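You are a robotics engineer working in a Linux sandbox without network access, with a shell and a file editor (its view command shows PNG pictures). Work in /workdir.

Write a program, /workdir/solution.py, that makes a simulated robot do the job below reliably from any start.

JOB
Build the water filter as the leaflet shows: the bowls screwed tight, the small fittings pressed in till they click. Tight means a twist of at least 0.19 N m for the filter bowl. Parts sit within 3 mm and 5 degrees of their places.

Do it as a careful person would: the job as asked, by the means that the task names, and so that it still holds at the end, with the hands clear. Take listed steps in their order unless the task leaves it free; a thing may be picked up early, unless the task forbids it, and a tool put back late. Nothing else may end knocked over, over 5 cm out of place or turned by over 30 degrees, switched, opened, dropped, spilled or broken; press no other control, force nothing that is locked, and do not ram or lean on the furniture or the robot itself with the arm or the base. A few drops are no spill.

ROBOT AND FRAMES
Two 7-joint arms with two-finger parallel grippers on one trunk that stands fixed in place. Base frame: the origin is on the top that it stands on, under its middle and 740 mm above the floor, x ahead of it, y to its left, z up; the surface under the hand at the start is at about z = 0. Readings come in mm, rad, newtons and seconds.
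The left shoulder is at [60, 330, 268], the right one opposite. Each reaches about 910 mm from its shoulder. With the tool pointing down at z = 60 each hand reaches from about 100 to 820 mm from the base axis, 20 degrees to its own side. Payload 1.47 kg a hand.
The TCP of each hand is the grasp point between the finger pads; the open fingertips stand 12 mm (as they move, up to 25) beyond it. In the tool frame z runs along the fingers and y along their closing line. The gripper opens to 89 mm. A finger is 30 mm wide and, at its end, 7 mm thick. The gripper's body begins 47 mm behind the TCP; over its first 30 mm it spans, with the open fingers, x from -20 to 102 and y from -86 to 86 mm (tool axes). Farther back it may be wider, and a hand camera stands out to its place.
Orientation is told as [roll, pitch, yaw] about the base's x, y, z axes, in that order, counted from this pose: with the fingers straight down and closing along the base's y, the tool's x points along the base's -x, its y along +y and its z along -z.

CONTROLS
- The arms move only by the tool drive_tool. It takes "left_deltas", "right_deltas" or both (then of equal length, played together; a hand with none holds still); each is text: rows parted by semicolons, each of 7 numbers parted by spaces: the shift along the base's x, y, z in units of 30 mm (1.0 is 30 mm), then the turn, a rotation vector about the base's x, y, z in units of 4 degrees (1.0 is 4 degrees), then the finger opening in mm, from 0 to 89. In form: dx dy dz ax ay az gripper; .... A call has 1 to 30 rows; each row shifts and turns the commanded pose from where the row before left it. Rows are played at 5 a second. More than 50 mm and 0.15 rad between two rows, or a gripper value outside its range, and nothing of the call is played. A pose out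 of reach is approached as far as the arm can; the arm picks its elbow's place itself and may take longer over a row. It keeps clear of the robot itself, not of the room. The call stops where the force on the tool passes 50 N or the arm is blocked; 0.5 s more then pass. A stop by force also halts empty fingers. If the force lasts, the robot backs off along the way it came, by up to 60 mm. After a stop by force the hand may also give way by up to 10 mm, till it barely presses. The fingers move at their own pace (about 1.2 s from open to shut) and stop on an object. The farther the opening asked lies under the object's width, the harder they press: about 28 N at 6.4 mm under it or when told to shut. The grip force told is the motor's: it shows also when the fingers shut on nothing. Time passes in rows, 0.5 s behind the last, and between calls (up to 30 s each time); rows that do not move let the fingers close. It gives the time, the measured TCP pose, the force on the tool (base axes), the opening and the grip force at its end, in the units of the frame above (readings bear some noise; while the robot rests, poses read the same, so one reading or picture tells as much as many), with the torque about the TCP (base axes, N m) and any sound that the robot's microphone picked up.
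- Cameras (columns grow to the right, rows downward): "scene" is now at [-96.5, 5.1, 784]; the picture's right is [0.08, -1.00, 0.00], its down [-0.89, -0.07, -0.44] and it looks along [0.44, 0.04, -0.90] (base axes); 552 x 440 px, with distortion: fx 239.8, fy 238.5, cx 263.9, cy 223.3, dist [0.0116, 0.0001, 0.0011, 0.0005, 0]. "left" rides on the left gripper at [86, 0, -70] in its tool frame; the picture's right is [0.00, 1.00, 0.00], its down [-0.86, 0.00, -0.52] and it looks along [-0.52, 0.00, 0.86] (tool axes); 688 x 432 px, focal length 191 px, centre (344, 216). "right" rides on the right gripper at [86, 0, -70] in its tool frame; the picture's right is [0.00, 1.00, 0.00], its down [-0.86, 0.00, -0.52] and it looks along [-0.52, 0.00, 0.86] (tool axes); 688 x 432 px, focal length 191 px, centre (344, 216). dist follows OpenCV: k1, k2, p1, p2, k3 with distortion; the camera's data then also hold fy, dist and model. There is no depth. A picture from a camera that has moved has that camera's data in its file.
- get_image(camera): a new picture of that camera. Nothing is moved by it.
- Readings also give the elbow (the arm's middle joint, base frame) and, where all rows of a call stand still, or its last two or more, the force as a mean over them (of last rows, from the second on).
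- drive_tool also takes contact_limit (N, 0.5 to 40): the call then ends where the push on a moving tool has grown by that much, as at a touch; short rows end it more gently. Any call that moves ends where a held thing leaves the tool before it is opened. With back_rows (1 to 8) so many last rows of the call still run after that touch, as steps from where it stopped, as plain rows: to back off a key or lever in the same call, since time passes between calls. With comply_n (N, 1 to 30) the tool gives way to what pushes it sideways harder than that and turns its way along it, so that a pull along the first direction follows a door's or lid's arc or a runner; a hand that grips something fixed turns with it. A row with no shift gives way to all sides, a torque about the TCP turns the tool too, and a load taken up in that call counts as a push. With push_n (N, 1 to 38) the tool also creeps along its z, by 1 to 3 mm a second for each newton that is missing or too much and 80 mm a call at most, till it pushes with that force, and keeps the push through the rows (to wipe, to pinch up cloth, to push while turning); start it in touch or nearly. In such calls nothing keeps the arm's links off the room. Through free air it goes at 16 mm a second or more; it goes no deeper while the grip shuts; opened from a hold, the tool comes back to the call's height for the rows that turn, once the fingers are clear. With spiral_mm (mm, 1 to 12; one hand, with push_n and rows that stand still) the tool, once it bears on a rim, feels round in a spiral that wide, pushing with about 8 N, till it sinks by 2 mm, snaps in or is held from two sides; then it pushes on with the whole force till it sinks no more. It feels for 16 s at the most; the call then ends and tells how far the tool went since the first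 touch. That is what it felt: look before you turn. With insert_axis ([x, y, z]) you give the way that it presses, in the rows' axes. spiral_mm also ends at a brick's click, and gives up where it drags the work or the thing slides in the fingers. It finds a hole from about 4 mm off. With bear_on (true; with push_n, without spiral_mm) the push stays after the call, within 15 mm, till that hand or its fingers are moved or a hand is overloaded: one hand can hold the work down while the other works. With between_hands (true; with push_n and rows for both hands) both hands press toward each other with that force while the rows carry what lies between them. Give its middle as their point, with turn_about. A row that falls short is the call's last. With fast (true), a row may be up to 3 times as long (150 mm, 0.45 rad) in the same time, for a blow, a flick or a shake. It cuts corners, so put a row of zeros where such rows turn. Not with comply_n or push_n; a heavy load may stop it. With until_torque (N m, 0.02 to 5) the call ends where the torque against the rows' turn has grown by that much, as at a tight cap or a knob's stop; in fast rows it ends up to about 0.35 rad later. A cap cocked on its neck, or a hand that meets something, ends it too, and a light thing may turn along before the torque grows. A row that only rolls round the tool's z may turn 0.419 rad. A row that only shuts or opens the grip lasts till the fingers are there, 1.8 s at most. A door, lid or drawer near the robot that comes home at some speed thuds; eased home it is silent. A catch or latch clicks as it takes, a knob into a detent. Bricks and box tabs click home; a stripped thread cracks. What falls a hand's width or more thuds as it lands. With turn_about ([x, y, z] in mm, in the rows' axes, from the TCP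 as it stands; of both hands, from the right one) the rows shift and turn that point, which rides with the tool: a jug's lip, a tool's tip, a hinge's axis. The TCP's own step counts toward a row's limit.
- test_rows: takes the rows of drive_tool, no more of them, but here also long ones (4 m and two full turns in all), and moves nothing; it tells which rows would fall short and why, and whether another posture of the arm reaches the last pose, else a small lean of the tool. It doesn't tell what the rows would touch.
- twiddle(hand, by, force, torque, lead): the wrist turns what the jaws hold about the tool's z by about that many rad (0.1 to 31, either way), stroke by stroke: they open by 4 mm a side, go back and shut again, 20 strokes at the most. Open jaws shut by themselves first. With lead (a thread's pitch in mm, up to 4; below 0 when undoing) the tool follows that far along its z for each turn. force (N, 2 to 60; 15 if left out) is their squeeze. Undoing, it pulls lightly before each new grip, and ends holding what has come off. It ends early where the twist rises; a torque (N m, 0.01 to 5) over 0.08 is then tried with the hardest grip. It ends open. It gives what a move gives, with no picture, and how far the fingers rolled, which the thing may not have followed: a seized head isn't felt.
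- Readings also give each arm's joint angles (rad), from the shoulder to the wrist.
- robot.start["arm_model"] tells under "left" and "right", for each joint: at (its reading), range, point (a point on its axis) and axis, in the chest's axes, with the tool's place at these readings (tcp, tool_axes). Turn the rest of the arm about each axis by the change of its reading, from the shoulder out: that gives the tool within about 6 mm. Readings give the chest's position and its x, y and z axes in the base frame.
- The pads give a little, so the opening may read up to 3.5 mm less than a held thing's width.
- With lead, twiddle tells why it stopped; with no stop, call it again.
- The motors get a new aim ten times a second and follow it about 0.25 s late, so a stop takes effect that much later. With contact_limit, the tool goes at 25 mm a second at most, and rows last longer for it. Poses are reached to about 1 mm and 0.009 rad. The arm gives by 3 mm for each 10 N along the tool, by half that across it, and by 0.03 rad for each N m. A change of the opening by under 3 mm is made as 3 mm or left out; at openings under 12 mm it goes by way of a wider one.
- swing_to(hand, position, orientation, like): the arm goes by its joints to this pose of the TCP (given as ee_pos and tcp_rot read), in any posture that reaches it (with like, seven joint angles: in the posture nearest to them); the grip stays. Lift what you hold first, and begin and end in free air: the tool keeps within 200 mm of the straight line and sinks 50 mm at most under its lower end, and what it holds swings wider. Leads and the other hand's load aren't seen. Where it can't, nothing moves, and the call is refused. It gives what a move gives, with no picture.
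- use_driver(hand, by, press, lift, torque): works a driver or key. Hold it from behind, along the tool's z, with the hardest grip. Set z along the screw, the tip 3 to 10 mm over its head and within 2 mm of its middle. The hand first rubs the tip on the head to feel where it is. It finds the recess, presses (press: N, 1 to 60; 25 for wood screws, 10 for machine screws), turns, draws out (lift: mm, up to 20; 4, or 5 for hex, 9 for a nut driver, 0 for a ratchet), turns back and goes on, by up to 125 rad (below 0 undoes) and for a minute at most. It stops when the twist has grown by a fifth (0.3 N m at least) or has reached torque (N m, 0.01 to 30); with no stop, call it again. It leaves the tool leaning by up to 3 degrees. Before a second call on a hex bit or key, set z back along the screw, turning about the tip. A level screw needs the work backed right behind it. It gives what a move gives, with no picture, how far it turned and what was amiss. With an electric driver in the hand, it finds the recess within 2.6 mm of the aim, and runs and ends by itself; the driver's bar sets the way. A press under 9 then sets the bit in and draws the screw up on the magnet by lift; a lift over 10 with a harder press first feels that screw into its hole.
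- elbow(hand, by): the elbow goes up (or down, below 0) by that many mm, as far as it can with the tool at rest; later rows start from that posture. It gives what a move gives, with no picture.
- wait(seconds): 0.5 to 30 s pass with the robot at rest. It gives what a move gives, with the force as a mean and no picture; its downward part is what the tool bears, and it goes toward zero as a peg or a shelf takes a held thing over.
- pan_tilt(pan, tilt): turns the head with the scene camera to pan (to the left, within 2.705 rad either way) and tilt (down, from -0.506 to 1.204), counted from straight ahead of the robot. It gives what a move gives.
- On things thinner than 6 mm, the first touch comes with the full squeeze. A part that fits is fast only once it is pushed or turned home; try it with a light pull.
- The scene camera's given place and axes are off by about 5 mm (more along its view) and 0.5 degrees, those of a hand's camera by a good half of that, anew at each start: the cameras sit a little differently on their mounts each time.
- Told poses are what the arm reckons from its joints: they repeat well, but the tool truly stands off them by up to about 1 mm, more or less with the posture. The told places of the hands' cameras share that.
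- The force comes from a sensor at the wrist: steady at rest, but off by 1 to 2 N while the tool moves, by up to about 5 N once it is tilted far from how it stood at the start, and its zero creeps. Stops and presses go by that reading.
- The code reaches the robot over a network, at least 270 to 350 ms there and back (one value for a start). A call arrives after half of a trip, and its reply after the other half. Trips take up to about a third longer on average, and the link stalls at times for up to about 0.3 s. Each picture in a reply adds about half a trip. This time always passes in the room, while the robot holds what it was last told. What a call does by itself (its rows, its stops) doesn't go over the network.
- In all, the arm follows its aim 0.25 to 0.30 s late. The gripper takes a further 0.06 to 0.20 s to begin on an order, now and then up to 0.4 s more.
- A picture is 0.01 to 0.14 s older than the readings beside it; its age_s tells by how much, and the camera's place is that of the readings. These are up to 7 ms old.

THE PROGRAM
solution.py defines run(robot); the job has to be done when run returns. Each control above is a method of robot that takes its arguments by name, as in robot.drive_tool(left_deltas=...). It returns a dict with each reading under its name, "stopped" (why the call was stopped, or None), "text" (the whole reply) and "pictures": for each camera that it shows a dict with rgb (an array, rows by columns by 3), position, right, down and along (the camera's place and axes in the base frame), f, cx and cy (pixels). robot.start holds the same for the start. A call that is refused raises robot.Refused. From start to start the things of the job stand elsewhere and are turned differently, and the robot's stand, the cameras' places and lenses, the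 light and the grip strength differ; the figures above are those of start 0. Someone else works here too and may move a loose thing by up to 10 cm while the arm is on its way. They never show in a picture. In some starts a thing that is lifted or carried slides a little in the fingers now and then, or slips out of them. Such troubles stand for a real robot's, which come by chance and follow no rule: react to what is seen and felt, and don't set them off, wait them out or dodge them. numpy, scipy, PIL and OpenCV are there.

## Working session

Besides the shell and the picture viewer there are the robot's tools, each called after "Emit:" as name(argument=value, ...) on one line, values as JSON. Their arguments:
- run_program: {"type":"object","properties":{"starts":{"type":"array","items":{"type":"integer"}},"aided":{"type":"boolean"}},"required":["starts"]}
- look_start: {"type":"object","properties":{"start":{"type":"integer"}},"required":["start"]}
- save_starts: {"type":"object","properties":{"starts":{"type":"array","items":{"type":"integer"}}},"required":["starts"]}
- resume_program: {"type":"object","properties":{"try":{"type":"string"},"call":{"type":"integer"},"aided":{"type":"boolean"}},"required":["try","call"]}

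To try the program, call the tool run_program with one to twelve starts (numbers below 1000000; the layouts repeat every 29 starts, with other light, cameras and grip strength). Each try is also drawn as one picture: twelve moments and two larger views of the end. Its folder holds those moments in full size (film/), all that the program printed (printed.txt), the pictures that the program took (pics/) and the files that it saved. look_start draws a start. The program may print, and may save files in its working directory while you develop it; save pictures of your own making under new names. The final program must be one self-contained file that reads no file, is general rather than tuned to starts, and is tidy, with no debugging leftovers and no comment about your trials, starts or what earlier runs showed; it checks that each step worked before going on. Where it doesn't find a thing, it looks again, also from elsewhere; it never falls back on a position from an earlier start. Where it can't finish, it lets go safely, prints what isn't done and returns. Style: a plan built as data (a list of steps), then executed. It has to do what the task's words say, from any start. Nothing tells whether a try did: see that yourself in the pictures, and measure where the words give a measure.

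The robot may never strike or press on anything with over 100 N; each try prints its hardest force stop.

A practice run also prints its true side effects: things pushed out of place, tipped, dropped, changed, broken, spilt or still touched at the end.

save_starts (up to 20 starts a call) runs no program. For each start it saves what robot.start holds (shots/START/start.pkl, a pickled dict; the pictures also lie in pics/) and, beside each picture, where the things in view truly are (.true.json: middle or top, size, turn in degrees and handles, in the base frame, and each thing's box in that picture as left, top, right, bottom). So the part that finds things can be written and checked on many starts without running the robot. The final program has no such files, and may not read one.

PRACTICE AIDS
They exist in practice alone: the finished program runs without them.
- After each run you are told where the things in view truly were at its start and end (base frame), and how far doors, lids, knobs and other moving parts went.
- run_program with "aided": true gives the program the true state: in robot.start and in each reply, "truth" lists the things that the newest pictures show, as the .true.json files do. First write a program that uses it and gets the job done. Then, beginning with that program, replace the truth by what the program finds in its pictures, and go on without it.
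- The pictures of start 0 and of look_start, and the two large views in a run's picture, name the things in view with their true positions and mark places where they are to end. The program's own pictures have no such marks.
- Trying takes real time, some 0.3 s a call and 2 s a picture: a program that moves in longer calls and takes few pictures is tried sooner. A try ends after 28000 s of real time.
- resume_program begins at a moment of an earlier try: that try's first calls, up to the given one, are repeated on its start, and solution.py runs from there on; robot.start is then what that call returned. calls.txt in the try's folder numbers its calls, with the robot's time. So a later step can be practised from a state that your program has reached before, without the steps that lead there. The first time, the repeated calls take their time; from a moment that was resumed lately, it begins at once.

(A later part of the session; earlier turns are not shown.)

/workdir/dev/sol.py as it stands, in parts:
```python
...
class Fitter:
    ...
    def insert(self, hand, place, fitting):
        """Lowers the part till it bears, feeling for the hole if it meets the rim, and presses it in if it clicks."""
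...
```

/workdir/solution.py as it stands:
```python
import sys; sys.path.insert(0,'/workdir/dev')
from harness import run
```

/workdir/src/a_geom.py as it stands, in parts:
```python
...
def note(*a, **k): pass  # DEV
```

```bash
cd /workdir; cat src/g_plan.py
```

```text
# ---------------------------------------------------------------------------------------------------- planning a move

MOST_LEAN, DROOP = 66 * DEG, 15.0
# Lines in the tool frame along which the hand's camera sees well past the fingers.
SIGHT_LINES = unit(np.array([(-0.4, 0, 1), (-0.2, 1, 1), (-0.2, -1, 1)]))
Grasps = namedtuple("Grasps", "frames widths costs groups")
# A place where a part can rest: its like poses there, what each (hand, grasp, pose) costs, and what going there costs.
Station = namedtuple("Station", "poses costs toll")
Move = namedtuple("Move", "hand start goal grasp width posture hover across")


@cache
def grasps_of(kind):
    """Tool poses in the part's frame that hold it; those of one group differ only by a shift."""
    found = []
    leans = np.array([0, 15, 30, 38, 45, 52, 60, 75, 90, 105, 120, 135, 150, 165]) * DEG
    leans = np.r_[leans, np.pi] if kind.round else np.r_[leans, np.pi, -leans[1:]]
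    for group, (hold, lean, flip) in enumerate(product(kind.holds, leans, (1, -1))):
        line, tip = np.linspace(hold.start, hold.end, 24), fingertip(hold.width)
        length, axis = np.linalg.norm(line[-1] - line[0]), unit(line[-1] - line[0])
        beside = cross(hold.closing, axis)
        way = np.sin(lean) * beside - np.cos(lean) * axis
        turn = np.column_stack([cross(flip * hold.closing, way), flip * hold.closing, way])
        # A grasp is placed by how far the pads' foremost corners reach across the line and along it.
        ahead, onward = beside * np.sign(np.sin(lean) + 1e-6), axis * np.sign(way @ axis - 1e-6)
        corners = np.array([(-15, 0, tip), (15, 0, tip)]) @ turn.T
        acrosses = np.r_[hold.depth - 1.6, hold.depth - 4, 15] if abs(np.sin(lean)) < 0.1 else hold.depth - np.array([1.6, 3.2, 5, 7, 9.3, 12, -3, -7])
        alongs = np.arange(-length / 2, length / 2 + 22, max(2.5, length / 10))
        reaches = np.array(list(product(acrosses, alongs))) - ((corners @ ahead).max(), (corners @ onward).max())
        frames = pose(line.mean(0) + reaches @ (ahead, onward), turn)
        x, _, z = np.moveaxis(apply(inverse(frames), line), 2, 0)
        inset = np.minimum(np.minimum(15 - np.abs(x), tip - z), z - tip + 31)
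        deepest = inset.max(1)
        covered = (inset > np.minimum(deepest - 1, 0.5)[:, None]).mean(1) * length
        lever = np.linalg.norm(frames[:, :3, 3] + (tip - 14) * way - kind.middle, axis=1)
        costs = 0.9 * (1 - np.minimum(covered / min(length, 28), 1)) + 0.03 * (15 - deepest) + 3 * np.exp(-deepest / 2.5) + lever / 150
        good = np.flatnonzero((covered >= hold.needed) & (deepest > -2))
        hand = (PALM + finger_links(hold.width)).grown(3) + pads(hold.width + 3)
        good, kept = good[hand.clearance(inverse(frames[good]), kind.body, 1.0) > 0], []
        for k in good[np.argsort(costs[good])]:
            if not (reaches[kept] < reaches[k] + 0.1).all(1).any():
                kept.append(k)
        found += [(frames[k], hold.width, costs[k] + hold.toll + 2 * (turn[:, 0] @ hold.blind > 0), group) for k in kept]
    return Grasps(*map(np.array, zip(*found)))


def pushes_of(kind, place, way, height):
    """Tool poses in the part's frame from which the shut fingertips, at that height, can push it along a level way."""
    behind, tips, frames = apply(place, [kind.centre]) - np.arange(10, 90, 2.5)[:, None] * way, pads(0).skin(10.0), []
    leans = [np.zeros(3)] + [lean * side for lean in (20 * DEG, 40 * DEG, 60 * DEG) for side in yawed(UPRIGHT, 8) @ way]
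    for lean, heading in product(leans, yawed(UPRIGHT, 4) @ way):
        turn = rot(lean) @ axes_along(-Z, heading)
        tools = inverse(place) @ pose((behind - fingertip(0) * turn[:, 2]) * (1, 1, 0) + (height - (tips @ turn[2]).min()) * Z, turn)
        frames += list(tools[kind.shape.clearance(tools, hand_body(0, 0), 4.0) > 3.5][:1])
    return Grasps(np.array(frames), np.zeros(len(frames)), np.zeros(len(frames)), np.arange(len(frames)))


def sweep(start, end, centre, spin, behind):
    """Tool poses from start to end at the start's height, while lean and heading change evenly; spin adds full turns.

    The point that far behind the TCP goes on an arc round the centre.
    """
    leans = [least_turn(-Z, frame[:3, 2]) for frame in (start, end)]
    first, last = (rot(-lean) @ frame[:3, :3] for lean, frame in zip(leans, (start, end)))
    heading, share = rotvec(last @ first.T)[2] + 2 * np.pi * spin, np.linspace(0, 1, 241)[:, None]
    turns = rot(leans[0] + share * (leans[1] - leans[0])) @ rot(share * heading * Z) @ first
    near, far = (np.log(complex(*(frame[:2, 3] - behind * frame[:2, 2] - centre[:2]))) for frame in (start, end))
    arc = np.exp(near + share * (far - near))
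    places = np.hstack([centre[:2] + np.hstack([arc.real, arc.imag]) + behind * turns[:, :2, 2], start[2, 3] + 0 * share])
    pace = np.maximum(np.linalg.norm(np.diff(places, axis=0), axis=1) / 25, (abs(heading) + np.linalg.norm(leans[1] - leans[0])) / 240 / 0.115)
    marks = np.linspace(0, pace.sum(), int(pace.sum()) + 2)[1:]
    return pose(places, turns)[np.minimum(np.searchsorted(np.cumsum(pace), marks) + 1, 240)]


def at_height(frame, height):
    return shifted(frame, (height - frame[2, 3]) * Z)


def clear_above(tool, obstacles, robot):
    """Two poses that lead from the tool's to where the open hand can swing: straight up, and then ahead of the robot."""
    shifts = np.array(sorted(product(range(0, 120, 20), [0], range(60, 270, 15)), key=lambda shift: 2 * shift[0] + shift[2]))
    above, ahead = (shifted(np.tile(tool, (len(shifts), 1, 1)), shifts * axes) for axes in (Z, X + Z))
    best = np.minimum(hand_clearance(above, obstacles), hand_clearance(ahead, obstacles + robot)).clip(max=26).argmax()
    return above[best], ahead[best]


def stand_off(tool, shape, width):
    """The hand round a part, drawn back along its fingers as far as it must be to go straight up past that part."""
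    for back in (0, 15, 25, 35, 45):
        place = shifted(tool, -back * tool[:3, 2])
        if shape.clearance(line_of_poses(place, shifted(place, 100 * Z), 5), hand_body(width + 10, width + 10), 1.0).min() > 0:
            break
    return place


def viewpoints(points, scene, eyes):
    """Tool poses from which the camera sees much of the points, and from other sides than the eyes do; the best first."""
    middle, rated = points.mean(0), []
    for heading, dip, distance in product(yawed(UPRIGHT, 12), (25 * DEG, 50 * DEG), (190, 280)):
        way = heading @ (np.cos(dip), 0, -np.sin(dip))
        eye = middle - distance * way
        seen = cross(points - middle, way) * (scene.cast(eye, points - eye)[0] > 0.98)[:, None]
        novelty = min((np.linalg.norm(cross(way, unit(middle - other))) for other in eyes), default=1.0)
        worth = np.linalg.svd(seen, compute_uv=False)[:2].prod() * (0.1 + novelty) / np.sqrt(distance)
        for line in SIGHT_LINES:
            level = heading @ rot(-np.arctan2(line[1], -line[0]) * Z) @ TOOL_DOWN
            turn = rot(least_turn(level @ line, way)) @ level
            rated.append((worth, pose(eye - turn @ CAMERA_MOUNT[:3, 3], turn)))
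    return np.array([tool for _, tool in sorted(rated, key=lambda entry: -entry[0])])


class Planner:
    """Finds the grasps, postures and ways by which the hands can take one part elsewhere."""

    def __init__(self, body, bench, part, margin=1.0):
        self.body, self.bench, self.part, self.play = body, bench, part, 4 + 3 * margin
        self.grasps, self.things, self.guards = grasps_of(part.kind), bench.obstacles(part, margin), body.guards.grown(4 * margin - 4)
        self.parked = [other.arm.solids(PARKED) for other in body.hands[::-1]]
        self.obstacles = [self.things + body.frame + parked.grown(5) for parked in self.parked]
        self.start = self.station(part.kind.alike(part.pose), 0.0)

    def station(self, poses, toll):
        """Rates the grasps at like poses by their lean, their nearness to other things, the arm's reach and past trouble."""
        tools = poses[None] @ self.grasps.frames[:, None]
        leans, wrists = np.arccos(np.clip(-tools[..., 2, 2], -1, 1)), tools[..., :3, 3] - 270 * tools[..., :3, 2]
        costs = np.array([hand.arm.awkwardness(wrists) for hand in self.body.hands])
        gaps, wanted = np.zeros(leans.shape), (leans < MOST_LEAN) & np.isfinite(costs).any(0)
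        for width in np.unique(self.grasps.widths):
            some = wanted & (self.grasps.widths == width)[:, None]
            gaps[some] = (self.things + self.guards).clearance(tools[some], hand_body(width, width + self.play), 8.0)
        free = gaps > 0.9
        costs[:, ~free] = np.inf
        tools, wrists = tools[free], wrists[free]
        for own, hand, obstacles, parked in zip(costs, self.body.hands, self.obstacles, self.parked):
            room = obstacles.distance(wrists + 30 * tools[:, :3, 2], 130.0) - 50
            own[free] += np.where((room > 8) & (hand_clearance(tools, parked) > 13), np.exp(-np.maximum(room, 0) / 25), np.inf)
            for failed in hand.failures:
                own[free] += 0.8 * np.exp(-(((tools - failed)[:, :3, 2:] / (0.4, 70)) ** 2).sum((1, 2)))
        return Station(poses, costs + 0.3 * leans + 0.2 * leans ** 2 + 1.2 * np.exp(-np.maximum(gaps, 0) / 2.5) + self.grasps.costs[:, None] / 2, toll)

    def spots(self):
        """Places on a flat top with room round them, the best first."""
        kind, places = self.part.kind, np.array(list(product(np.arange(140, 470, 15.0), np.arange(-500, 501, 15.0))))
        radius = np.linalg.norm(kind.skin - kind.middle, axis=1).max() + 12
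        floors = self.bench.floor(places[:, None] + radius * yawed(UPRIGHT, 12)[:, :2, 0])
        spots = np.column_stack([places, floors[:, 0]])[(np.ptp(floors, axis=1) == 0) & (floors[:, 0] < 20)]
        gaps = (self.bench.obstacles(self.part, flat=False) + self.body.frame).distance(spots + 20 * Z, radius + 65)
        worth = gaps - 0.05 * np.linalg.norm(spots - self.part.pose[:3, 3], axis=1) - 0.2 * np.abs(spots[:, 0] - 340) - 0.05 * np.abs(spots[:, 1])
        worth[gaps < radius + 8] = -np.inf
        while np.isfinite(worth).any():
            best = spots[worth.argmax()]
            yield best
            worth[np.linalg.norm(spots - best, axis=1) < 130] = -np.inf

    def stands(self):
        """Stations in which the part stands upright, on a flat top or in a free holder."""
        kind = self.part.kind
        if not kind.fits_holder:
            return [self.station(kind.alike(kind.resting(UPRIGHT, spot))[:24], 1.0) for spot in islice(self.spots(), 4)]
        others = joined(part.kind.shape.at(part.pose) for part in self.bench.parts if part is not self.part and part.pose is not None)
        return [self.station(kind.alike(one), 1.4) for one in self.bench.holders(kind) if others.distance(one[:3, 3] + 20 * Z) > 25]

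    def beds(self, slant=0.0):
        """Stations in which the part lies on a flat top, or is let fall flat from a slant."""
        kind = self.part.kind
        turns = (ROLLED if kind.round else FLAT)[::2] @ rot(slant * X)
        return [self.station(kind.resting(turn, spot)[None], 1.4 + 2 * slant) for spot in islice(self.spots(), 3) for turn in turns]

    def towards(self, seat):
        """The first move on the best way to the seat, or None; further stations are tried while the way is poor."""
        stations = [self.start, self.station(self.part.kind.alike(seat)[:24], 1.0)]
        for more, most in ((list, 3.3), (self.stands, 6.0), (self.beds, np.inf)):
            stations += more()
            if move := self._first_move(stations, [1], most):
                return move
        return None

    def aside(self):
        """A move that sets the part down at least a hand's width away, or None."""
        far = [one for one in self.stands() + self.beds() + self.beds(30 * DEG) if np.linalg.norm((one.poses[0] - self.part.pose)[:3, 3]) > 110]
        return self._first_move([self.start] + far, range(1, len(far) + 1), np.inf) if far else None

    def nudge(self):
        """A move in which the shut fingers push the part to where it has more room, or None."""
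        kind, place = self.part.kind, self.part.pose
        walls, centre = self.bench.obstacles(self.part, 0.0, flat=False) + self.guards, apply(place, [kind.centre])[0]
        floor, steps = self.bench.floor(centre[None])[0], np.linspace(0, 60, 5)[:, None]
        for way in sorted(yawed(UPRIGHT, 16) @ X, key=lambda way: -walls.distance(centre + 60 * way, 150.0) - 15 * way[0]):
            places = shifted(np.tile(place, (len(steps), 1, 1)), steps * way)
            gaps = walls.clearance(shifted(places, 3 * Z), kind.body, 1.0)
            if gaps.min() < min(gaps[0], 1.0) - 0.5 or self.bench.floor(centre + 1.4 * steps * way).max() > floor:
                continue
            self.grasps = pushes_of(kind, place, way, self.bench.floor(centre - 0.7 * steps * way).max() + 3.5)
            stations = [self.station(one[None], 1.0) for one in places]
            stations[0].costs[...] = np.max([station.costs for station in stations], 0)
            if move := self._first_move([stations[0], stations[-1]], [1], np.inf):
                return move
        return None

    def _first_move(self, stations, ends, most):
        """Works out the cheapest chain of moves from the first station to one of the ends, learning from those that fail."""
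        moves = {}
        for _ in range(60):
            least = np.array([station.costs.min(2).ravel() for station in stations], np.float32)
            steps = np.array([(row + least).min(1) for row in least]) + [station.toll for station in stations]
            totals, before = dijkstra(steps, indices=0, return_predecessors=True)
            end = min(ends, key=totals.__getitem__)
            if totals[end] >= most:
                return None
            while (leg := (before[end], end)) in moves and leg[0]:
                end = leg[0]
            if leg in moves:
                self.total = totals[ends[0]]
                return moves[leg]
            if move := self._try(stations[leg[0]], stations[leg[1]]):
                moves[leg] = move
        return None

    def _try(self, source, target):
        """Works out the cheapest move between two stations; where that fails, it is made dearer."""
        totals = source.costs.min(2) + target.costs.min(2) + 0.2 * np.array([[hand is not self.body.active] for hand in self.body.hands])
        side, number = np.unravel_index(totals.argmin(), totals.shape)
        hand, grasp, group = self.body.hands[side], self.grasps.frames[number], self.grasps.groups == self.grasps.groups[number]
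        alike = np.einsum("aij,bij->ab", source.poses[:, :3, :3], target.poses[:, :3, :3])
        totals = source.costs[side, number, :, None] + target.costs[side, number] - 0.05 * alike
        ends = list(zip((source, target), np.unravel_index(totals.argmin(), totals.shape)))
        for station, k in ends:
            joints = hand.arm.postures([station.poses[k] @ grasp])[0]
            if not len(joints) or hand.arm.clearance(joints, self.obstacles[side]).max() < 8:
                station.costs[side, group, k] = np.inf
                return None
        move = self._worked_out(side, *(station.poses[k] for station, k in ends), grasp, self.grasps.widths[number])
        for station, k in ends * (move is None):
            station.costs[side, group, k] += 0.3
        return move

    def _worked_out(self, side, start, goal, grasp, width):
        """The move with its heights and the arm's first posture, or None where there is no free way."""
        hand, obstacles, kind = self.body.hands[side], self.obstacles[side], self.part.kind
        arm, pick, place = hand.arm, start @ grasp, goal @ grasp
        before, after = (stand_off(at @ grasp, kind.shape.at(at), width) for at in (start, goal))
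        (above, hover), leave = (clear_above(tool, self.things + kind.shape.at(at), self.body.frame + self.parked[side])
                                 for tool, at in ((before, start), (after, goal)))
        legs = np.concatenate([through([hover, above, before, pick], step=12), through([place, after, *leave], step=12)])
        if (self.things + self.guards).clearance(legs, hand_body(width, width + self.play), 1.0).min() < 0.8:
            self.why = "vertical"
            return None
        starts = arm.postures([hover])[0]
        heading = rotvec(sweep(pick, place, arm.foot, 0, 0)[0, :3, :3] @ pick[:3, :3].T)[2]
        self.why = "carry"
        for spin, behind in product((0, -np.sign(heading)), (0, 270)):
            level = sweep(pick, place, arm.foot, spin, behind)
            for lift in max(place[2, 3] - pick[2, 3] + 15, 0) + np.arange(30, 200, 15):
                across = shifted(np.concatenate([[pick], level]), lift * Z)
                if (obstacles.clearance(across @ inverse(grasp), kind.body, 17.0).min() > 16
                        and obstacles.clearance(across, hand_body(width, width), 11.0).min() > 10
                        and self.guards.clearance(across, hand_body(width, width), 1.0).min() > 0):
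                    break
            else:
                continue
            across = shifted(across, DROOP * Z)
            path = np.concatenate([through([hover, above, before, pick, across[0]], step=30), across[1:],
                                   through([across[-1], place, after, *leave], step=30)])
            self.why = "limits"
            if hand_clearance(path, self.parked[side]).min() < 13:
                continue
            passed, fine = arm.follow(starts, path)
            self.why = "follow"
            if fine.any():
                passed = passed[fine]
                self.why = "armgap"
                gaps = arm.clearance(passed.reshape(-1, 7), obstacles).reshape(len(passed), -1).min(1)
                effort = arm.strain(passed).max(1) + 2 * np.exp(-gaps / 15) + 0.03 * np.abs(starts[fine] - hand.joints).sum(1)
                best = np.where(gaps > 8, effort, np.inf).argmin()
                if gaps[best] > 8:
                    self.why = "ok"
                    return Move(hand, start, goal, grasp, width, starts[fine][best], hover, across)
        return None
```

```bash
cd /workdir; ls dev/opts.py 2>&1; rm -rf /tmp/src_ctx8; cp -r src /tmp/src_ctx8
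```

```text
ls: cannot access 'dev/opts.py': No such file or directory
```

Emit:
run_program(starts=[30,37,50,55,47,57,45,39], aided=true)

```text
start 30: the program ran to its end; ended at 2044 s after 926 calls; force stops 0; side effects: none; picture: runs/021_start30/film.png
truly, at the start (base frame, mm): white cartridge middle [250.0, -222.0, 44.0], turned -140.0 degrees; black cartridge middle [220.0, 240.0, 44.0], turned -48.0 degrees; orange cartridge middle [170.0, -350.0, 17.0], turned 170.0 degrees; filter bowl middle [403.0, 224.0, 36.0], turned -132.0 degrees; filter bowl middle [358.0, -155.0, 57.0], turned -90.0 degrees; filter bowl middle [306.0, -293.0, 36.0], turned -90.0 degrees; filter spout middle [403.0, -77.0, 76.0], turned 0.0 degrees; inlet elbow middle [323.0, 296.0, 16.0], turned 146.0 degrees; flush stopper middle [308.0, 364.0, 17.0], turned -166.0 degrees; flow knob middle [350.0, -22.0, 19.0], turned 144.0 degrees; water filter leaflet middle [567.0, 134.0, 133.0], turned -88.0 degrees; filter base middle [246.0, 35.0, 39.0], turned -90.0 degrees; beige work board middle [308.0, 35.0, 12.0], turned -90.0 degrees
truly, at the end (base frame, mm): white cartridge middle [247.0, 123.0, 88.0], turned -135.0 degrees; black cartridge middle [247.0, 39.0, 88.0], turned -52.0 degrees; orange cartridge middle [247.0, -46.0, 88.0], turned -104.0 degrees; filter bowl middle [247.0, 38.0, 89.0], turned 3.0 degrees; filter bowl middle [246.0, 123.0, 89.0], turned -81.0 degrees; filter bowl middle [247.0, -47.0, 89.0], turned -20.0 degrees; filter spout middle [246.0, -104.0, 109.0], turned -91.0 degrees; inlet elbow middle [258.0, 177.0, 62.0], turned -90.0 degrees; flush stopper middle [224.0, 177.0, 58.0], turned -153.0 degrees; flow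 knob middle [223.0, -105.0, 57.0], turned -163.0 degrees
Trying again: the right hand has lost what it held.
Trying again: the left hand has lost what it held.
Trying again: the flow knob is not where it was.
The filter is built.
[926] END t2043 cpu204 real3229 rss221

start 37: the program ran to its end; ended at 1240 s after 579 calls; force stops 0; side effects: none; picture: runs/021_start37/film.png
truly, at the start (base frame, mm): white cartridge middle [119.0, -208.0, 17.0], turned 90.0 degrees; black cartridge middle [314.0, 284.0, 44.0], turned 83.0 degrees; orange cartridge middle [247.0, -293.0, 44.0], turned 75.0 degrees; filter bowl middle [391.0, 214.0, 36.0], turned -45.0 degrees; filter bowl middle [267.0, -182.0, 36.0], turned -26.0 degrees; filter bowl middle [437.0, -289.0, 35.0], turned -18.0 degrees; filter spout middle [403.0, -77.0, 76.0], turned 0.0 degrees; inlet elbow middle [169.0, 232.0, 12.0], turned 168.0 degrees; flush stopper middle [361.0, 360.0, 18.0], turned 113.0 degrees; flow knob middle [424.0, 12.0, 19.0], turned 116.0 degrees; water filter leaflet middle [593.0, 42.0, 133.0], turned -91.0 degrees; filter base middle [246.0, 35.0, 39.0], turned -90.0 degrees; beige work board middle [308.0, 35.0, 12.0], turned -90.0 degrees
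truly, at the end (base frame, mm): white cartridge middle [245.0, 123.0, 88.0], turned -165.0 degrees; black cartridge middle [247.0, 38.0, 88.0], turned 91.0 degrees; orange cartridge middle [247.0, -47.0, 88.0], turned 75.0 degrees; filter bowl middle [246.0, 38.0, 89.0], turned 13.0 degrees; filter bowl middle [246.0, 123.0, 89.0], turned 12.0 degrees; filter bowl middle [246.0, -47.0, 89.0], turned -31.0 degrees; filter spout middle [245.0, -105.0, 109.0], turned -91.0 degrees; inlet elbow middle [257.0, 177.0, 62.0], turned -90.0 degrees; flush stopper middle [223.0, 177.0, 58.0], turned 36.0 degrees; flow knob middle [223.0, -105.0, 57.0], turned 121.0 degrees
The filter is built.
[579] END t1240 cpu63 real2175 rss273

start 50: the program ran to its end; ended at 1233 s after 582 calls; force stops 0; side effects: none; picture: runs/021_start50/film.png
truly, at the start (base frame, mm): white cartridge middle [445.0, -276.0, 17.0], turned 90.0 degrees; black cartridge middle [129.0, 187.0, 44.0], turned 47.0 degrees; orange cartridge middle [347.0, -325.0, 44.0], turned 89.0 degrees; filter bowl middle [295.0, -62.0, 36.0], turned -108.0 degrees; filter bowl middle [308.0, -205.0, 57.0], turned -90.0 degrees; filter bowl middle [283.0, -361.0, 34.0], turned -31.0 degrees; filter spout middle [353.0, -127.0, 76.0], turned 0.0 degrees; inlet elbow middle [154.0, 262.0, 16.0], turned 94.0 degrees; flush stopper middle [306.0, 336.0, 16.0], turned 123.0 degrees; flow knob middle [373.0, 71.0, 19.0], turned 83.0 degrees; water filter leaflet middle [544.0, 51.0, 133.0], turned -82.0 degrees; filter base middle [196.0, -15.0, 39.0], turned -90.0 degrees; beige work board middle [258.0, -15.0, 12.0], turned -90.0 degrees
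truly, at the end (base frame, mm): white cartridge middle [198.0, 73.0, 88.0], turned -45.0 degrees; black cartridge middle [198.0, -11.0, 88.0], turned 45.0 degrees; orange cartridge middle [199.0, -96.0, 88.0], turned 121.0 degrees; filter bowl middle [198.0, -12.0, 89.0], turned 11.0 degrees; filter bowl middle [198.0, 73.0, 89.0], turned -79.0 degrees; filter bowl middle [199.0, -97.0, 89.0], turned -91.0 degrees; filter spout middle [197.0, -155.0, 109.0], turned -91.0 degrees; inlet elbow middle [209.0, 127.0, 62.0], turned -89.0 degrees; flush stopper middle [175.0, 127.0, 58.0], turned -54.0 degrees; flow knob middle [175.0, -155.0, 57.0], turned 87.0 degrees
The filter is built.
[582] END t1233 cpu67 real2162 rss257

start 55: the program ran to its end; ended at 1416 s after 666 calls; force stops 0; side effects: none; picture: runs/021_start55/film.png
truly, at the start (base frame, mm): white cartridge middle [216.0, -237.0, 44.0], turned -24.0 degrees; black cartridge middle [127.0, 256.0, 18.0], turned 89.0 degrees; orange cartridge middle [486.0, -253.0, 17.0], turned -94.0 degrees; filter bowl middle [269.0, 255.0, 36.0], turned 35.0 degrees; filter bowl middle [299.0, -173.0, 36.0], turned 167.0 degrees; filter bowl middle [304.0, -264.0, 36.0], turned -159.0 degrees; filter spout middle [403.0, -77.0, 76.0], turned 0.0 degrees; inlet elbow middle [187.0, 290.0, 16.0], turned -167.0 degrees; flush stopper middle [387.0, 380.0, 10.0], turned 164.0 degrees; flow knob middle [336.0, 138.0, 19.0], turned 94.0 degrees; water filter leaflet middle [587.0, 34.0, 133.0], turned -91.0 degrees; beige work board middle [308.0, 35.0, 12.0], turned -90.0 degrees; filter base middle [246.0, 35.0, 39.0], turned -90.0 degrees
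truly, at the end (base frame, mm): white cartridge middle [246.0, 123.0, 88.0], turned -24.0 degrees; black cartridge middle [247.0, 39.0, 88.0], turned -33.0 degrees; orange cartridge middle [247.0, -46.0, 88.0], turned -113.0 degrees; filter bowl middle [246.0, 38.0, 89.0], turned 14.0 degrees; filter bowl middle [247.0, -47.0, 89.0], turned -34.0 degrees; filter bowl middle [246.0, 123.0, 89.0], turned 96.0 degrees; filter spout middle [246.0, -104.0, 109.0], turned -91.0 degrees; inlet elbow middle [258.0, 177.0, 62.0], turned -90.0 degrees; flush stopper middle [224.0, 177.0, 58.0], turned -175.0 degrees; flow knob middle [223.0, -105.0, 57.0], turned 18.0 degrees
The filter is built.
[666] END t1416 cpu110 real2505 rss213

start 47: the program ran to its end; ended at 1355 s after 620 calls; force stops 0; side effects: none; picture: runs/021_start47/film.png
truly, at the start (base frame, mm): white cartridge middle [290.0, -217.0, 44.0], turned 168.0 degrees; black cartridge middle [347.0, 266.0, 44.0], turned -30.0 degrees; orange cartridge middle [212.0, -342.0, 17.0], turned -87.0 degrees; filter bowl middle [403.0, 38.0, 36.0], turned -1.0 degrees; filter bowl middle [348.0, -112.0, 36.0], turned -177.0 degrees; filter bowl middle [381.0, -253.0, 36.0], turned -90.0 degrees; filter spout middle [403.0, -77.0, 76.0], turned 0.0 degrees; inlet elbow middle [424.0, 315.0, 16.0], turned -84.0 degrees; flush stopper middle [350.0, 383.0, 16.0], turned 92.0 degrees; flow knob middle [326.0, 189.0, 19.0], turned -117.0 degrees; water filter leaflet middle [581.0, 124.0, 133.0], turned -86.0 degrees; beige work board middle [308.0, 35.0, 12.0], turned -90.0 degrees; filter base middle [246.0, 35.0, 39.0], turned -90.0 degrees
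truly, at the end (base frame, mm): white cartridge middle [246.0, 124.0, 88.0], turned 172.0 degrees; black cartridge middle [247.0, 38.0, 88.0], turned -30.0 degrees; orange cartridge middle [247.0, -46.0, 88.0], turned -76.0 degrees; filter bowl middle [246.0, 38.0, 89.0], turned 22.0 degrees; filter bowl middle [246.0, -47.0, 89.0], turned -41.0 degrees; filter bowl middle [246.0, 123.0, 89.0], turned 10.0 degrees; filter spout middle [245.0, -104.0, 109.0], turned -91.0 degrees; inlet elbow middle [258.0, 178.0, 62.0], turned -90.0 degrees; flush stopper middle [224.0, 177.0, 58.0], turned -47.0 degrees; flow knob middle [222.0, -105.0, 57.0], turned -177.0 degrees
Trying again: the inlet elbow sits in the fingers so that they would not fit in.
The filter is built.
[620] END t1354 cpu78 real2257 rss290

start 57: the program ran to its end; ended at 1472 s after 677 calls; force stops 0; side effects: none; picture: runs/021_start57/film.png
truly, at the start (base frame, mm): white cartridge middle [228.0, -180.0, 44.0], turned -90.0 degrees; black cartridge middle [376.0, 269.0, 44.0], turned 80.0 degrees; orange cartridge middle [199.0, -254.0, 44.0], turned -99.0 degrees; filter bowl middle [384.0, 40.0, 36.0], turned 169.0 degrees; filter bowl middle [358.0, -155.0, 57.0], turned -90.0 degrees; filter bowl middle [358.0, -245.0, 57.0], turned -90.0 degrees; filter spout middle [403.0, -77.0, 76.0], turned 0.0 degrees; inlet elbow middle [173.0, 262.0, 14.0], turned 178.0 degrees; flush stopper middle [462.0, 370.0, 16.0], turned 17.0 degrees; flow knob middle [401.0, 162.0, 19.0], turned -169.0 degrees; water filter leaflet middle [571.0, 82.0, 133.0], turned -89.0 degrees; filter base middle [246.0, 35.0, 39.0], turned -90.0 degrees; beige work board middle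 [308.0, 35.0, 12.0], turned -90.0 degrees
truly, at the end (base frame, mm): white cartridge middle [245.0, 123.0, 88.0], turned -88.0 degrees; black cartridge middle [244.0, 39.0, 88.0], turned 89.0 degrees; orange cartridge middle [243.0, -47.0, 88.0], turned -100.0 degrees; filter bowl middle [243.0, 39.0, 89.0], turned -8.0 degrees; filter bowl middle [244.0, 124.0, 89.0], turned -97.0 degrees; filter bowl middle [243.0, -46.0, 89.0], turned -74.0 degrees; filter spout middle [241.0, -104.0, 109.0], turned -92.0 degrees; inlet elbow middle [257.0, 177.0, 62.0], turned -91.0 degrees; flush stopper middle [223.0, 178.0, 58.0], turned 40.0 degrees; flow knob middle [218.0, -104.0, 57.0], turned 179.0 degrees
Trying again: the right hand has lost what it held.
The filter is built.
[677] END t1472 cpu83 real2626 rss315

start 45: the program ran to its end; ended at 1384 s after 635 calls; force stops 0; side effects: none; picture: runs/021_start45/film.png
truly, at the start (base frame, mm): white cartridge middle [127.0, -172.0, 17.0], turned 174.0 degrees; black cartridge middle [335.0, 350.0, 44.0], turned -56.0 degrees; orange cartridge middle [270.0, -297.0, 17.0], turned 96.0 degrees; filter bowl middle [358.0, 275.0, 57.0], turned -90.0 degrees; filter bowl middle [379.0, 78.0, 36.0], turned -88.0 degrees; filter bowl middle [368.0, -249.0, 35.0], turned -90.0 degrees; filter spout middle [403.0, -27.0, 76.0], turned 0.0 degrees; inlet elbow middle [454.0, 326.0, 12.0], turned 36.0 degrees; flush stopper middle [331.0, 411.0, 18.0], turned 114.0 degrees; flow knob middle [368.0, 192.0, 19.0], turned 167.0 degrees; water filter leaflet middle [561.0, 36.0, 133.0], turned -93.0 degrees; beige work board middle [308.0, 85.0, 12.0], turned -90.0 degrees; filter base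 middle [246.0, 85.0, 39.0], turned -90.0 degrees
truly, at the end (base frame, mm): white cartridge middle [246.0, 172.0, 88.0], turned -75.0 degrees; black cartridge middle [246.0, 88.0, 88.0], turned -60.0 degrees; orange cartridge middle [246.0, 3.0, 88.0], turned -36.0 degrees; filter bowl middle [245.0, 173.0, 89.0], turned -74.0 degrees; filter bowl middle [245.0, 88.0, 89.0], turned 20.0 degrees; filter bowl middle [246.0, 3.0, 89.0], turned -37.0 degrees; filter spout middle [244.0, -55.0, 109.0], turned -91.0 degrees; inlet elbow middle [257.0, 227.0, 62.0], turned -90.0 degrees; flush stopper middle [223.0, 227.0, 58.0], turned 37.0 degrees; flow knob middle [222.0, -55.0, 57.0], turned 153.0 degrees
Trying again: the left hand has lost what it held.
Trying again: the left hand has lost what it held.
The filter is built.
[635] END t1384 cpu87 real2376 rss298

start 39: the program ran to its end; ended at 1529 s after 752 calls; force stops 0; side effects: none; picture: runs/021_start39/film.png
truly, at the start (base frame, mm): white cartridge middle [485.0, -193.0, 17.0], turned -83.0 degrees; black cartridge middle [121.0, 124.0, 17.0], turned 179.0 degrees; orange cartridge middle [197.0, -262.0, 44.0], turned -27.0 degrees; filter bowl middle [344.0, 54.0, 36.0], turned -99.0 degrees; filter bowl middle [358.0, -155.0, 57.0], turned -90.0 degrees; filter bowl middle [320.0, -249.0, 36.0], turned 93.0 degrees; filter spout middle [403.0, -77.0, 76.0], turned 0.0 degrees; inlet elbow middle [186.0, 235.0, 16.0], turned -122.0 degrees; flush stopper middle [238.0, 346.0, 18.0], turned -144.0 degrees; flow knob middle [358.0, 255.0, 19.0], turned 137.0 degrees; water filter leaflet middle [578.0, 41.0, 133.0], turned -92.0 degrees; filter base middle [246.0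, 35.0, 39.0], turned -90.0 degrees; beige work board middle [308.0, 35.0, 12.0], turned -90.0 degrees
truly, at the end (base frame, mm): white cartridge middle [246.0, 123.0, 88.0], turned -33.0 degrees; black cartridge middle [246.0, 39.0, 88.0], turned -31.0 degrees; orange cartridge middle [246.0, -46.0, 88.0], turned -32.0 degrees; filter bowl middle [246.0, 38.0, 89.0], turned 6.0 degrees; filter bowl middle [246.0, 123.0, 89.0], turned -65.0 degrees; filter bowl middle [246.0, -47.0, 89.0], turned -24.0 degrees; filter spout middle [245.0, -104.0, 109.0], turned -91.0 degrees; inlet elbow middle [258.0, 177.0, 62.0], turned -90.0 degrees; flush stopper middle [224.0, 177.0, 58.0], turned -15.0 degrees; flow knob middle [222.0, -105.0, 57.0], turned 142.0 degrees
Trying again: the left hand has lost what it held.
The filter is built.
[752] END t1529 cpu91 real2714 rss248
```

```bash
cd /workdir; cat dev/build.sh; sed -n 1,45p src/a_geom.py; for d in runs/021_*; do echo == $d; grep -B4 "TROUBLE" $d/brief.txt | grep -v " round " | cut -c1-150 ; done
```

```text
#!/bin/bash
cd /workdir; cat src/[a-z]_*.py > dev/sol.py
"""Assembles the water filter of the leaflet with two arms and their hand cameras.

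Lengths are in mm and angles in rad. A pose is a 4x4 matrix in the robot's base frame. A part's own frame has its
origin at its foot and z along the axis on which it is mounted.
"""
import re
from collections import namedtuple
from contextlib import suppress
from dataclasses import dataclass, field, field
from functools import cache
from itertools import islice, pairwise, product

import cv2
import numpy as np
from scipy.sparse.csgraph import dijkstra
from scipy.spatial.transform import Rotation

cv2.setNumThreads(1)

HANDS = ("left", "right")
X, Y, Z = np.eye(3)
DEG = np.pi / 180
GREY, BEIGE, STEEL, WHITE, BLACK, BLUE, RED, GREEN, ORANGE, CHROME, GLASS = range(11)
UNKNOWN = -1


class Trouble(Exception):
    """An action did not work out; the step looks again and starts over."""


class Refusal(Trouble):
    """The robot would not carry out an order, and nothing has moved."""


# ---------------------------------------------------------------------------------------------------- geometry

def unit(v):
    v = np.asarray(v, float)
    return v / np.maximum(np.linalg.norm(v, axis=-1, keepdims=True), 1e-12)


def cross(a, b):
    return a[..., [1, 2, 0]] * b[..., [2, 0, 1]] - a[..., [2, 0, 1]] * b[..., [1, 2, 0]]


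== runs/021_start30
[401] MOVE inlet elbow right 60>30@-150 cam up w 35.5 [304. 309.  16.] -> [368. 311.  10.] via t900 cpu46
[408]   recheck  0.92/100 [1.6 1.2 0.1][ 0.   0.7 -1.2] err[ 0.5  1.  -0.2] tilt90/90
[412]   recheck  0.96/109 [-0.   0.   0.2][-0.4  0.5  0.2] err[ 0.4  1.1 -0.1] tilt90/90
[415]   grip gap 35.6 off [ 0.  -0.6  0.5] F [ 0.7  0.3 -0.1]
[417] TROUBLE the right hand has lost what it held
--
[518] MOVE inlet elbow left 8>30@-150 cam up w 39.0 [370. 353.  14.] -> [ 331. -203.   16.] via t1148 cpu96
[526]   recheck  0.83/93 [-0.6  1.1  0.1][-0.2 -0.8 -0.3] err[-1.9  0.5  0.3] tilt83/77
[530]   recheck  0.88/107 [0.1 0.5 0.1][-0.7 -0.6 -1.2] err[-1.9  1.   0.3] tilt83/77
[533]   grip gap 40.4 off [ 0.2 -0.7  0.3] F [0.3 0.  0.6]
[535] TROUBLE the left hand has lost what it held
--
[787]   sight 0.77/405 [-0.9 -1.5  0. ][-0.   0.  -0.2]
[787]   confirm  0.82/57 [-0.1  0.2  0.5][-0.   0.  -0.1] err[-0.7 -0.7  0.7] tilt0/0 yaw-0
[787] MOVE flow knob left 0>0@-103 cam up w 25.5 [351. -20.   8.] -> [ 224. -105.   46.] final t1748 cpu183
[800]   recheck  0.00/40 [0. 0. 0.][0. 0. 0.] err[-59.7 -42.1   0. ] tilt0/0
[800] TROUBLE the flow knob is not where it was
== runs/021_start37
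== runs/021_start39
[408]   recheck  0.86/71 [-0.4  0.2  0.1][-1.1  0.  -0.4] err[ 0.4 -0.4 -1.1] tilt91/90
[411]   grip gap 18.7 off [ 0.5 -0.  -0.7] F [ 0.3  1.6 -0.3]
[413] TROUBLE the left hand has lost what it held
== runs/021_start45
[73]   recheck  0.76/184 [-0.6  0.  -0.2][-0.  -0.1 -0.1] err[0.1 0.4 0.2] tilt90/90
[77]   recheck  0.62/161 [-2.9  0.6  0.2][ 0.  -0.  -0.3] err[-2.9  1.   0.6] tilt90/90
[80]   grip gap 33.5 off [ 0.3 -0.1  1.1] F [-0.2 -0.3  0.3]
[82] TROUBLE the left hand has lost what it held
--
[157]   recheck  0.97/98 [-0.5 -0.7 -0.3][-0.   0.  -0.3] err[ 0.2 -0.3  0.1] tilt90/90
[161]   recheck  0.98/118 [ 0.3  0.1 -0.2][ 0.2 -0.   0.3] err[ 0.5 -0.2  0.2] tilt90/90
[164]   grip gap 34.1 off [-1.2 -0.2 -0.7] F [-0.3 -0.1  0.4]
[166] TROUBLE the left hand has lost what it held
== runs/021_start47
[435]   grip gap 16.5 off [ 0.1 -0.1  0.2] F [-0.3  0.9  0. ]
[439]   in_hand 0.39/86 0.39/86 [-3.5 -0.1 -1.2][ 0.   0.4 -0. ] err[-0.  -0.8 -7. ] tilt0/11 yaw0
[447]   in_hand2 0.31/118 0.82/136 [ 1.2 -0.6 -6.9][ 0.  11.8 -0. ] err[-1.4 -1.1  0.3] tilt12/11 yaw0
[454]   sight 0.73/341 [-1.5  0.3 -0.3][ 0. -0.  0.]
[461] TROUBLE the inlet elbow sits in the fingers so that they would not fit in
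== runs/021_start50
== runs/021_start55
== runs/021_start57
[423] MOVE inlet elbow right 10>45@0 cam low w 15.5 [164. 283.   8.] -> [ 340. -195.   16.] via t953 cpu50
[435]   recheck  0.87/100 [-0.6 -1.7  0.1][-0.3  1.7 -1.8] err[-0.8 -0.4  0.3] tilt90/90
[439]   recheck  0.95/126 [-0.2  0.1  0. ][-1.1 -2.4  0.1] err[-1.4 -0.3 -0.5] tilt89/90
[442]   grip gap 16.1 off [-0.3  0.4  0.3] F [ 0.6 -0.9  1.1]
[444] TROUBLE the right hand has lost what it held
```

```bash
cd /workdir; cat > dev/final.py <<'E'
import re,glob
s=''.join(open(f).read() for f in sorted(glob.glob('/workdir/src/[a-z]_*.py')))
s=re.sub(r'\n\ndef note\(.*?\n(?:    .*\n)*','',s)
s=''.join(l for l in s.splitlines(True) if not re.search(r'^\s*note\(|# DEV$|self\.why|self\.total',l.rstrip()))
s=re.sub(r'\n+# -{60,}(.*)\n+',lambda m:'\n\n\n# '+'-'*100+m[1]+'\n\n',s)
s=re.sub(r'(# -{60,}.*\n\n)(def |class |@)',r'\1\n\2',s) if False else s
assert 'note(' not in s and 'DEV' not in s
compile(s,'s','exec'); open('/workdir/solution.py','w').write(s); print(len(s.splitlines()),'lines')
E
cat > dev/use_harness.sh <<'E'
printf "import sys; sys.path.insert(0,'/workdir/dev')\nfrom harness import run\n" > /workdir/solution.py
E
sed -i 's/dataclass, field, field/dataclass, field/' src/a_geom.py; grep -n -B3 -A4 "def note" src/a_geom.py; python3 dev/final.py; python3 -c "import solution"; python3 -m pyflakes solution.py 2>&1 | head
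p(){ awk -v a=$2 -v b=$3 '$1>=a && $1<=b && $1 ~ /^[0-9]+$/' runs/021_start$1/log.txt | cut -c1-330; echo; }; p 30 415 417; p 30 533 535; p 39 411 413; p 45 80 82; p 45 164 166; p 57 442 444; grep -h "MOVE" runs/021_start45/brief.txt | head -5;  grep -h "MOVE.*stopper" runs/021_start39/brief.txt
```

```text
282-    return sum(pieces, Solids())
283-
284-
285:def note(*a, **k): pass  # DEV
286-
287-
1990 lines
python3.13: No module named pyflakes
415 t930 drive_tool right  rows1 g0.00 p[333.8 276.6  35.2] r[  0.   59.8 -62.4] F[ 0.7  0.3 -0.1] M[0.02, 0.06, 0.07] gap35.6/27.8 
416 t931 drive_tool right {'contact_limit': 12.0} rows4 g0.00 p[333.7 276.4  50.4] r[ -0.1  59.8 -62.4] F[ 0.3  0.1 -1. ] M[0.11, 0.08, 0.03] gap35.6/27.7 
417 t936 drive_tool right  rows27 g0.00 p[342.3 299.8 113.1] r[ 26.4 -10.6   0.3] F[-0.6  0.6  0.3] M[-0.08, -0.07, -0.07] gap0.0/9.9 stopped in row 20 (right hand): the held thing left the tool; the commanded pose is now the measured one

533 t1193 drive_tool left  rows1 g0.00 p[383.5 367.   38.7] r[  6.2   5.4 -74. ] F[0.3 0.  0.6] M[0.04, 0.04, -0.01] gap40.4/27.3 
534 t1195 drive_tool left {'contact_limit': 12.0} rows4 g0.00 p[383.6 367.9  54.2] r[  6.2   5.4 -74. ] F[-0.1 -0.4  0.5] M[0.07, 0.01, -0.01] gap40.4/27.7 
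535 t1197 drive_tool left  rows30 g0.00 p[383.7 365.4 172.5] r[  6.2   4.9 -73.1] F[ 0.1 -0.3  0.1] M[0.06, 0.04, -0.01] gap14.0/1.6 stopped in row 6 (left hand): the held thing left the tool; the commanded pose is now the measured one

411 t934 drive_tool left  rows1 g0.00 p[382.2  72.8  37.3] r[ 0.  51.7 89.1] F[ 0.3  1.6 -0.3] M[-0.15, 0.04, 0.0] gap18.7/27.9 
412 t936 drive_tool left {'contact_limit': 12.0} rows4 g0.00 p[382.3  72.9  53.6] r[ 0.  51.7 89.1] F[ 0.5  1.6 -0.5] M[-0.17, 0.05, -0.02] gap18.7/28.1 
413 t938 drive_tool left  rows30 g0.00 p[381.9  73.6 144.2] r[-0.2 52.  89.1] F[ 0.3  1.7 -0.5] M[-0.19, 0.04, -0.01] gap0.0/22.6 stopped in row 5 (left hand): the held thing left the tool; the commanded pose is now the measured one

80 t176 drive_tool left  rows1 g0.00 p[ 118.2 -170.9   32.8] r[  1.3 -38.   -6.1] F[-0.2 -0.3  0.3] M[0.02, -0.04, 0.04] gap33.5/28.2 
81 t177 drive_tool left {'contact_limit': 12.0} rows4 g0.00 p[ 118.5 -170.6   48.1] r[  1.4 -38.   -6.1] F[-0.3  0.  -0.4] M[-0.03, -0.04, -0.01] gap33.5/27.7 
82 t179 drive_tool left  rows27 g0.00 p[ 120.  -171.4  178.3] r[  0.5 -38.   -5.9] F[0.  0.  0.2] M[-0.02, 0.0, -0.01] gap0.0/7.3 heard: thud || stopped in row 6 (left hand): the held thing left the tool; the commanded pose is now the measured one

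164 t348 drive_tool left  rows1 g0.00 p[ 269.1 -291.1   30.9] r[-2.  37.9 87.8] F[-0.3 -0.1  0.4] M[0.05, -0.03, 0.02] gap34.1/27.1 
165 t349 drive_tool left {'contact_limit': 12.0} rows4 g0.00 p[ 269.4 -291.3   47.3] r[-1.9 37.9 87.9] F[-0.1 -0.4 -0.2] M[0.03, 0.0, 0.0] gap34.1/26.9 
166 t351 drive_tool left  rows30 g0.00 p[ 270.8 -289.7  148.6] r[-0.6 38.1 88.5] F[-0.3 -0.1  0.2] M[0.01, -0.03, 0.02] gap11.5/1.2 stopped in row 5 (left hand): the held thing left the tool; the commanded pose is now the measured one

442 t993 drive_tool right  rows1 g0.00 p[173.2 250.8  40. ] r[  0.1 -16.5 175.4] F[ 0.6 -0.9  1.1] M[0.13, 0.03, -0.03] gap16.1/27.7 
443 t995 drive_tool right {'contact_limit': 12.0} rows4 g0.00 p[173.4 250.6  56.2] r[  0.1 -16.5 175.4] F[ 0.5 -0.7  0.7] M[0.09, 0.03, -0.03] gap16.1/27.8 
444 t998 drive_tool right  rows30 g0.00 p[226.1 199.8 218.7] r[ -0.2 -14.  178.9] F[ 0.2 -0.3  0.3] M[0.02, 0.01, -0.01] gap0.0/23.0 heard: thud || stopped in row 13 (right hand): the held thing left the tool; the commanded pose is now the measured one

[35] MOVE black cartridge right 15>15@-90 cam up w 35.0 [335. 350.   8.] -> [246.  88.  52.] final t67 cpu23
[61] MOVE white cartridge left 38>52@-15 cam low w 35.0 [ 164. -175.   17.] -> [246. 174.  52.] final t134 cpu25
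[117] MOVE white cartridge left 38>52@-15 cam low w 35.0 [  76. -207.   17.] -> [246. 173.  52.] final t243 cpu39
[149] MOVE orange cartridge left 38>52@-90 cam up w 35.0 [ 270. -333.   17.] -> [246.   3.  52.] final t319 cpu41
[200] MOVE orange cartridge right 60>30@15 cam up w 35.0 [ 292. -284.   17.] -> [246.   3.  52.] final t414 cpu54
[365] MOVE flush stopper right 15>15@-90 cam up w 18.5 [248. 334.  17.] -> [380.  39.  17.] via t848 cpu47
[391] MOVE flush stopper left 52>38@30 cam up w 18.5 [381.  39.  17.] -> [226. 177.  42.] final t893 cpu48
[447] MOVE flush stopper right 38>52@-180 cam up w 18.5 [372. 123.  17.] -> [225. 177.  42.] final t1003 cpu63
```

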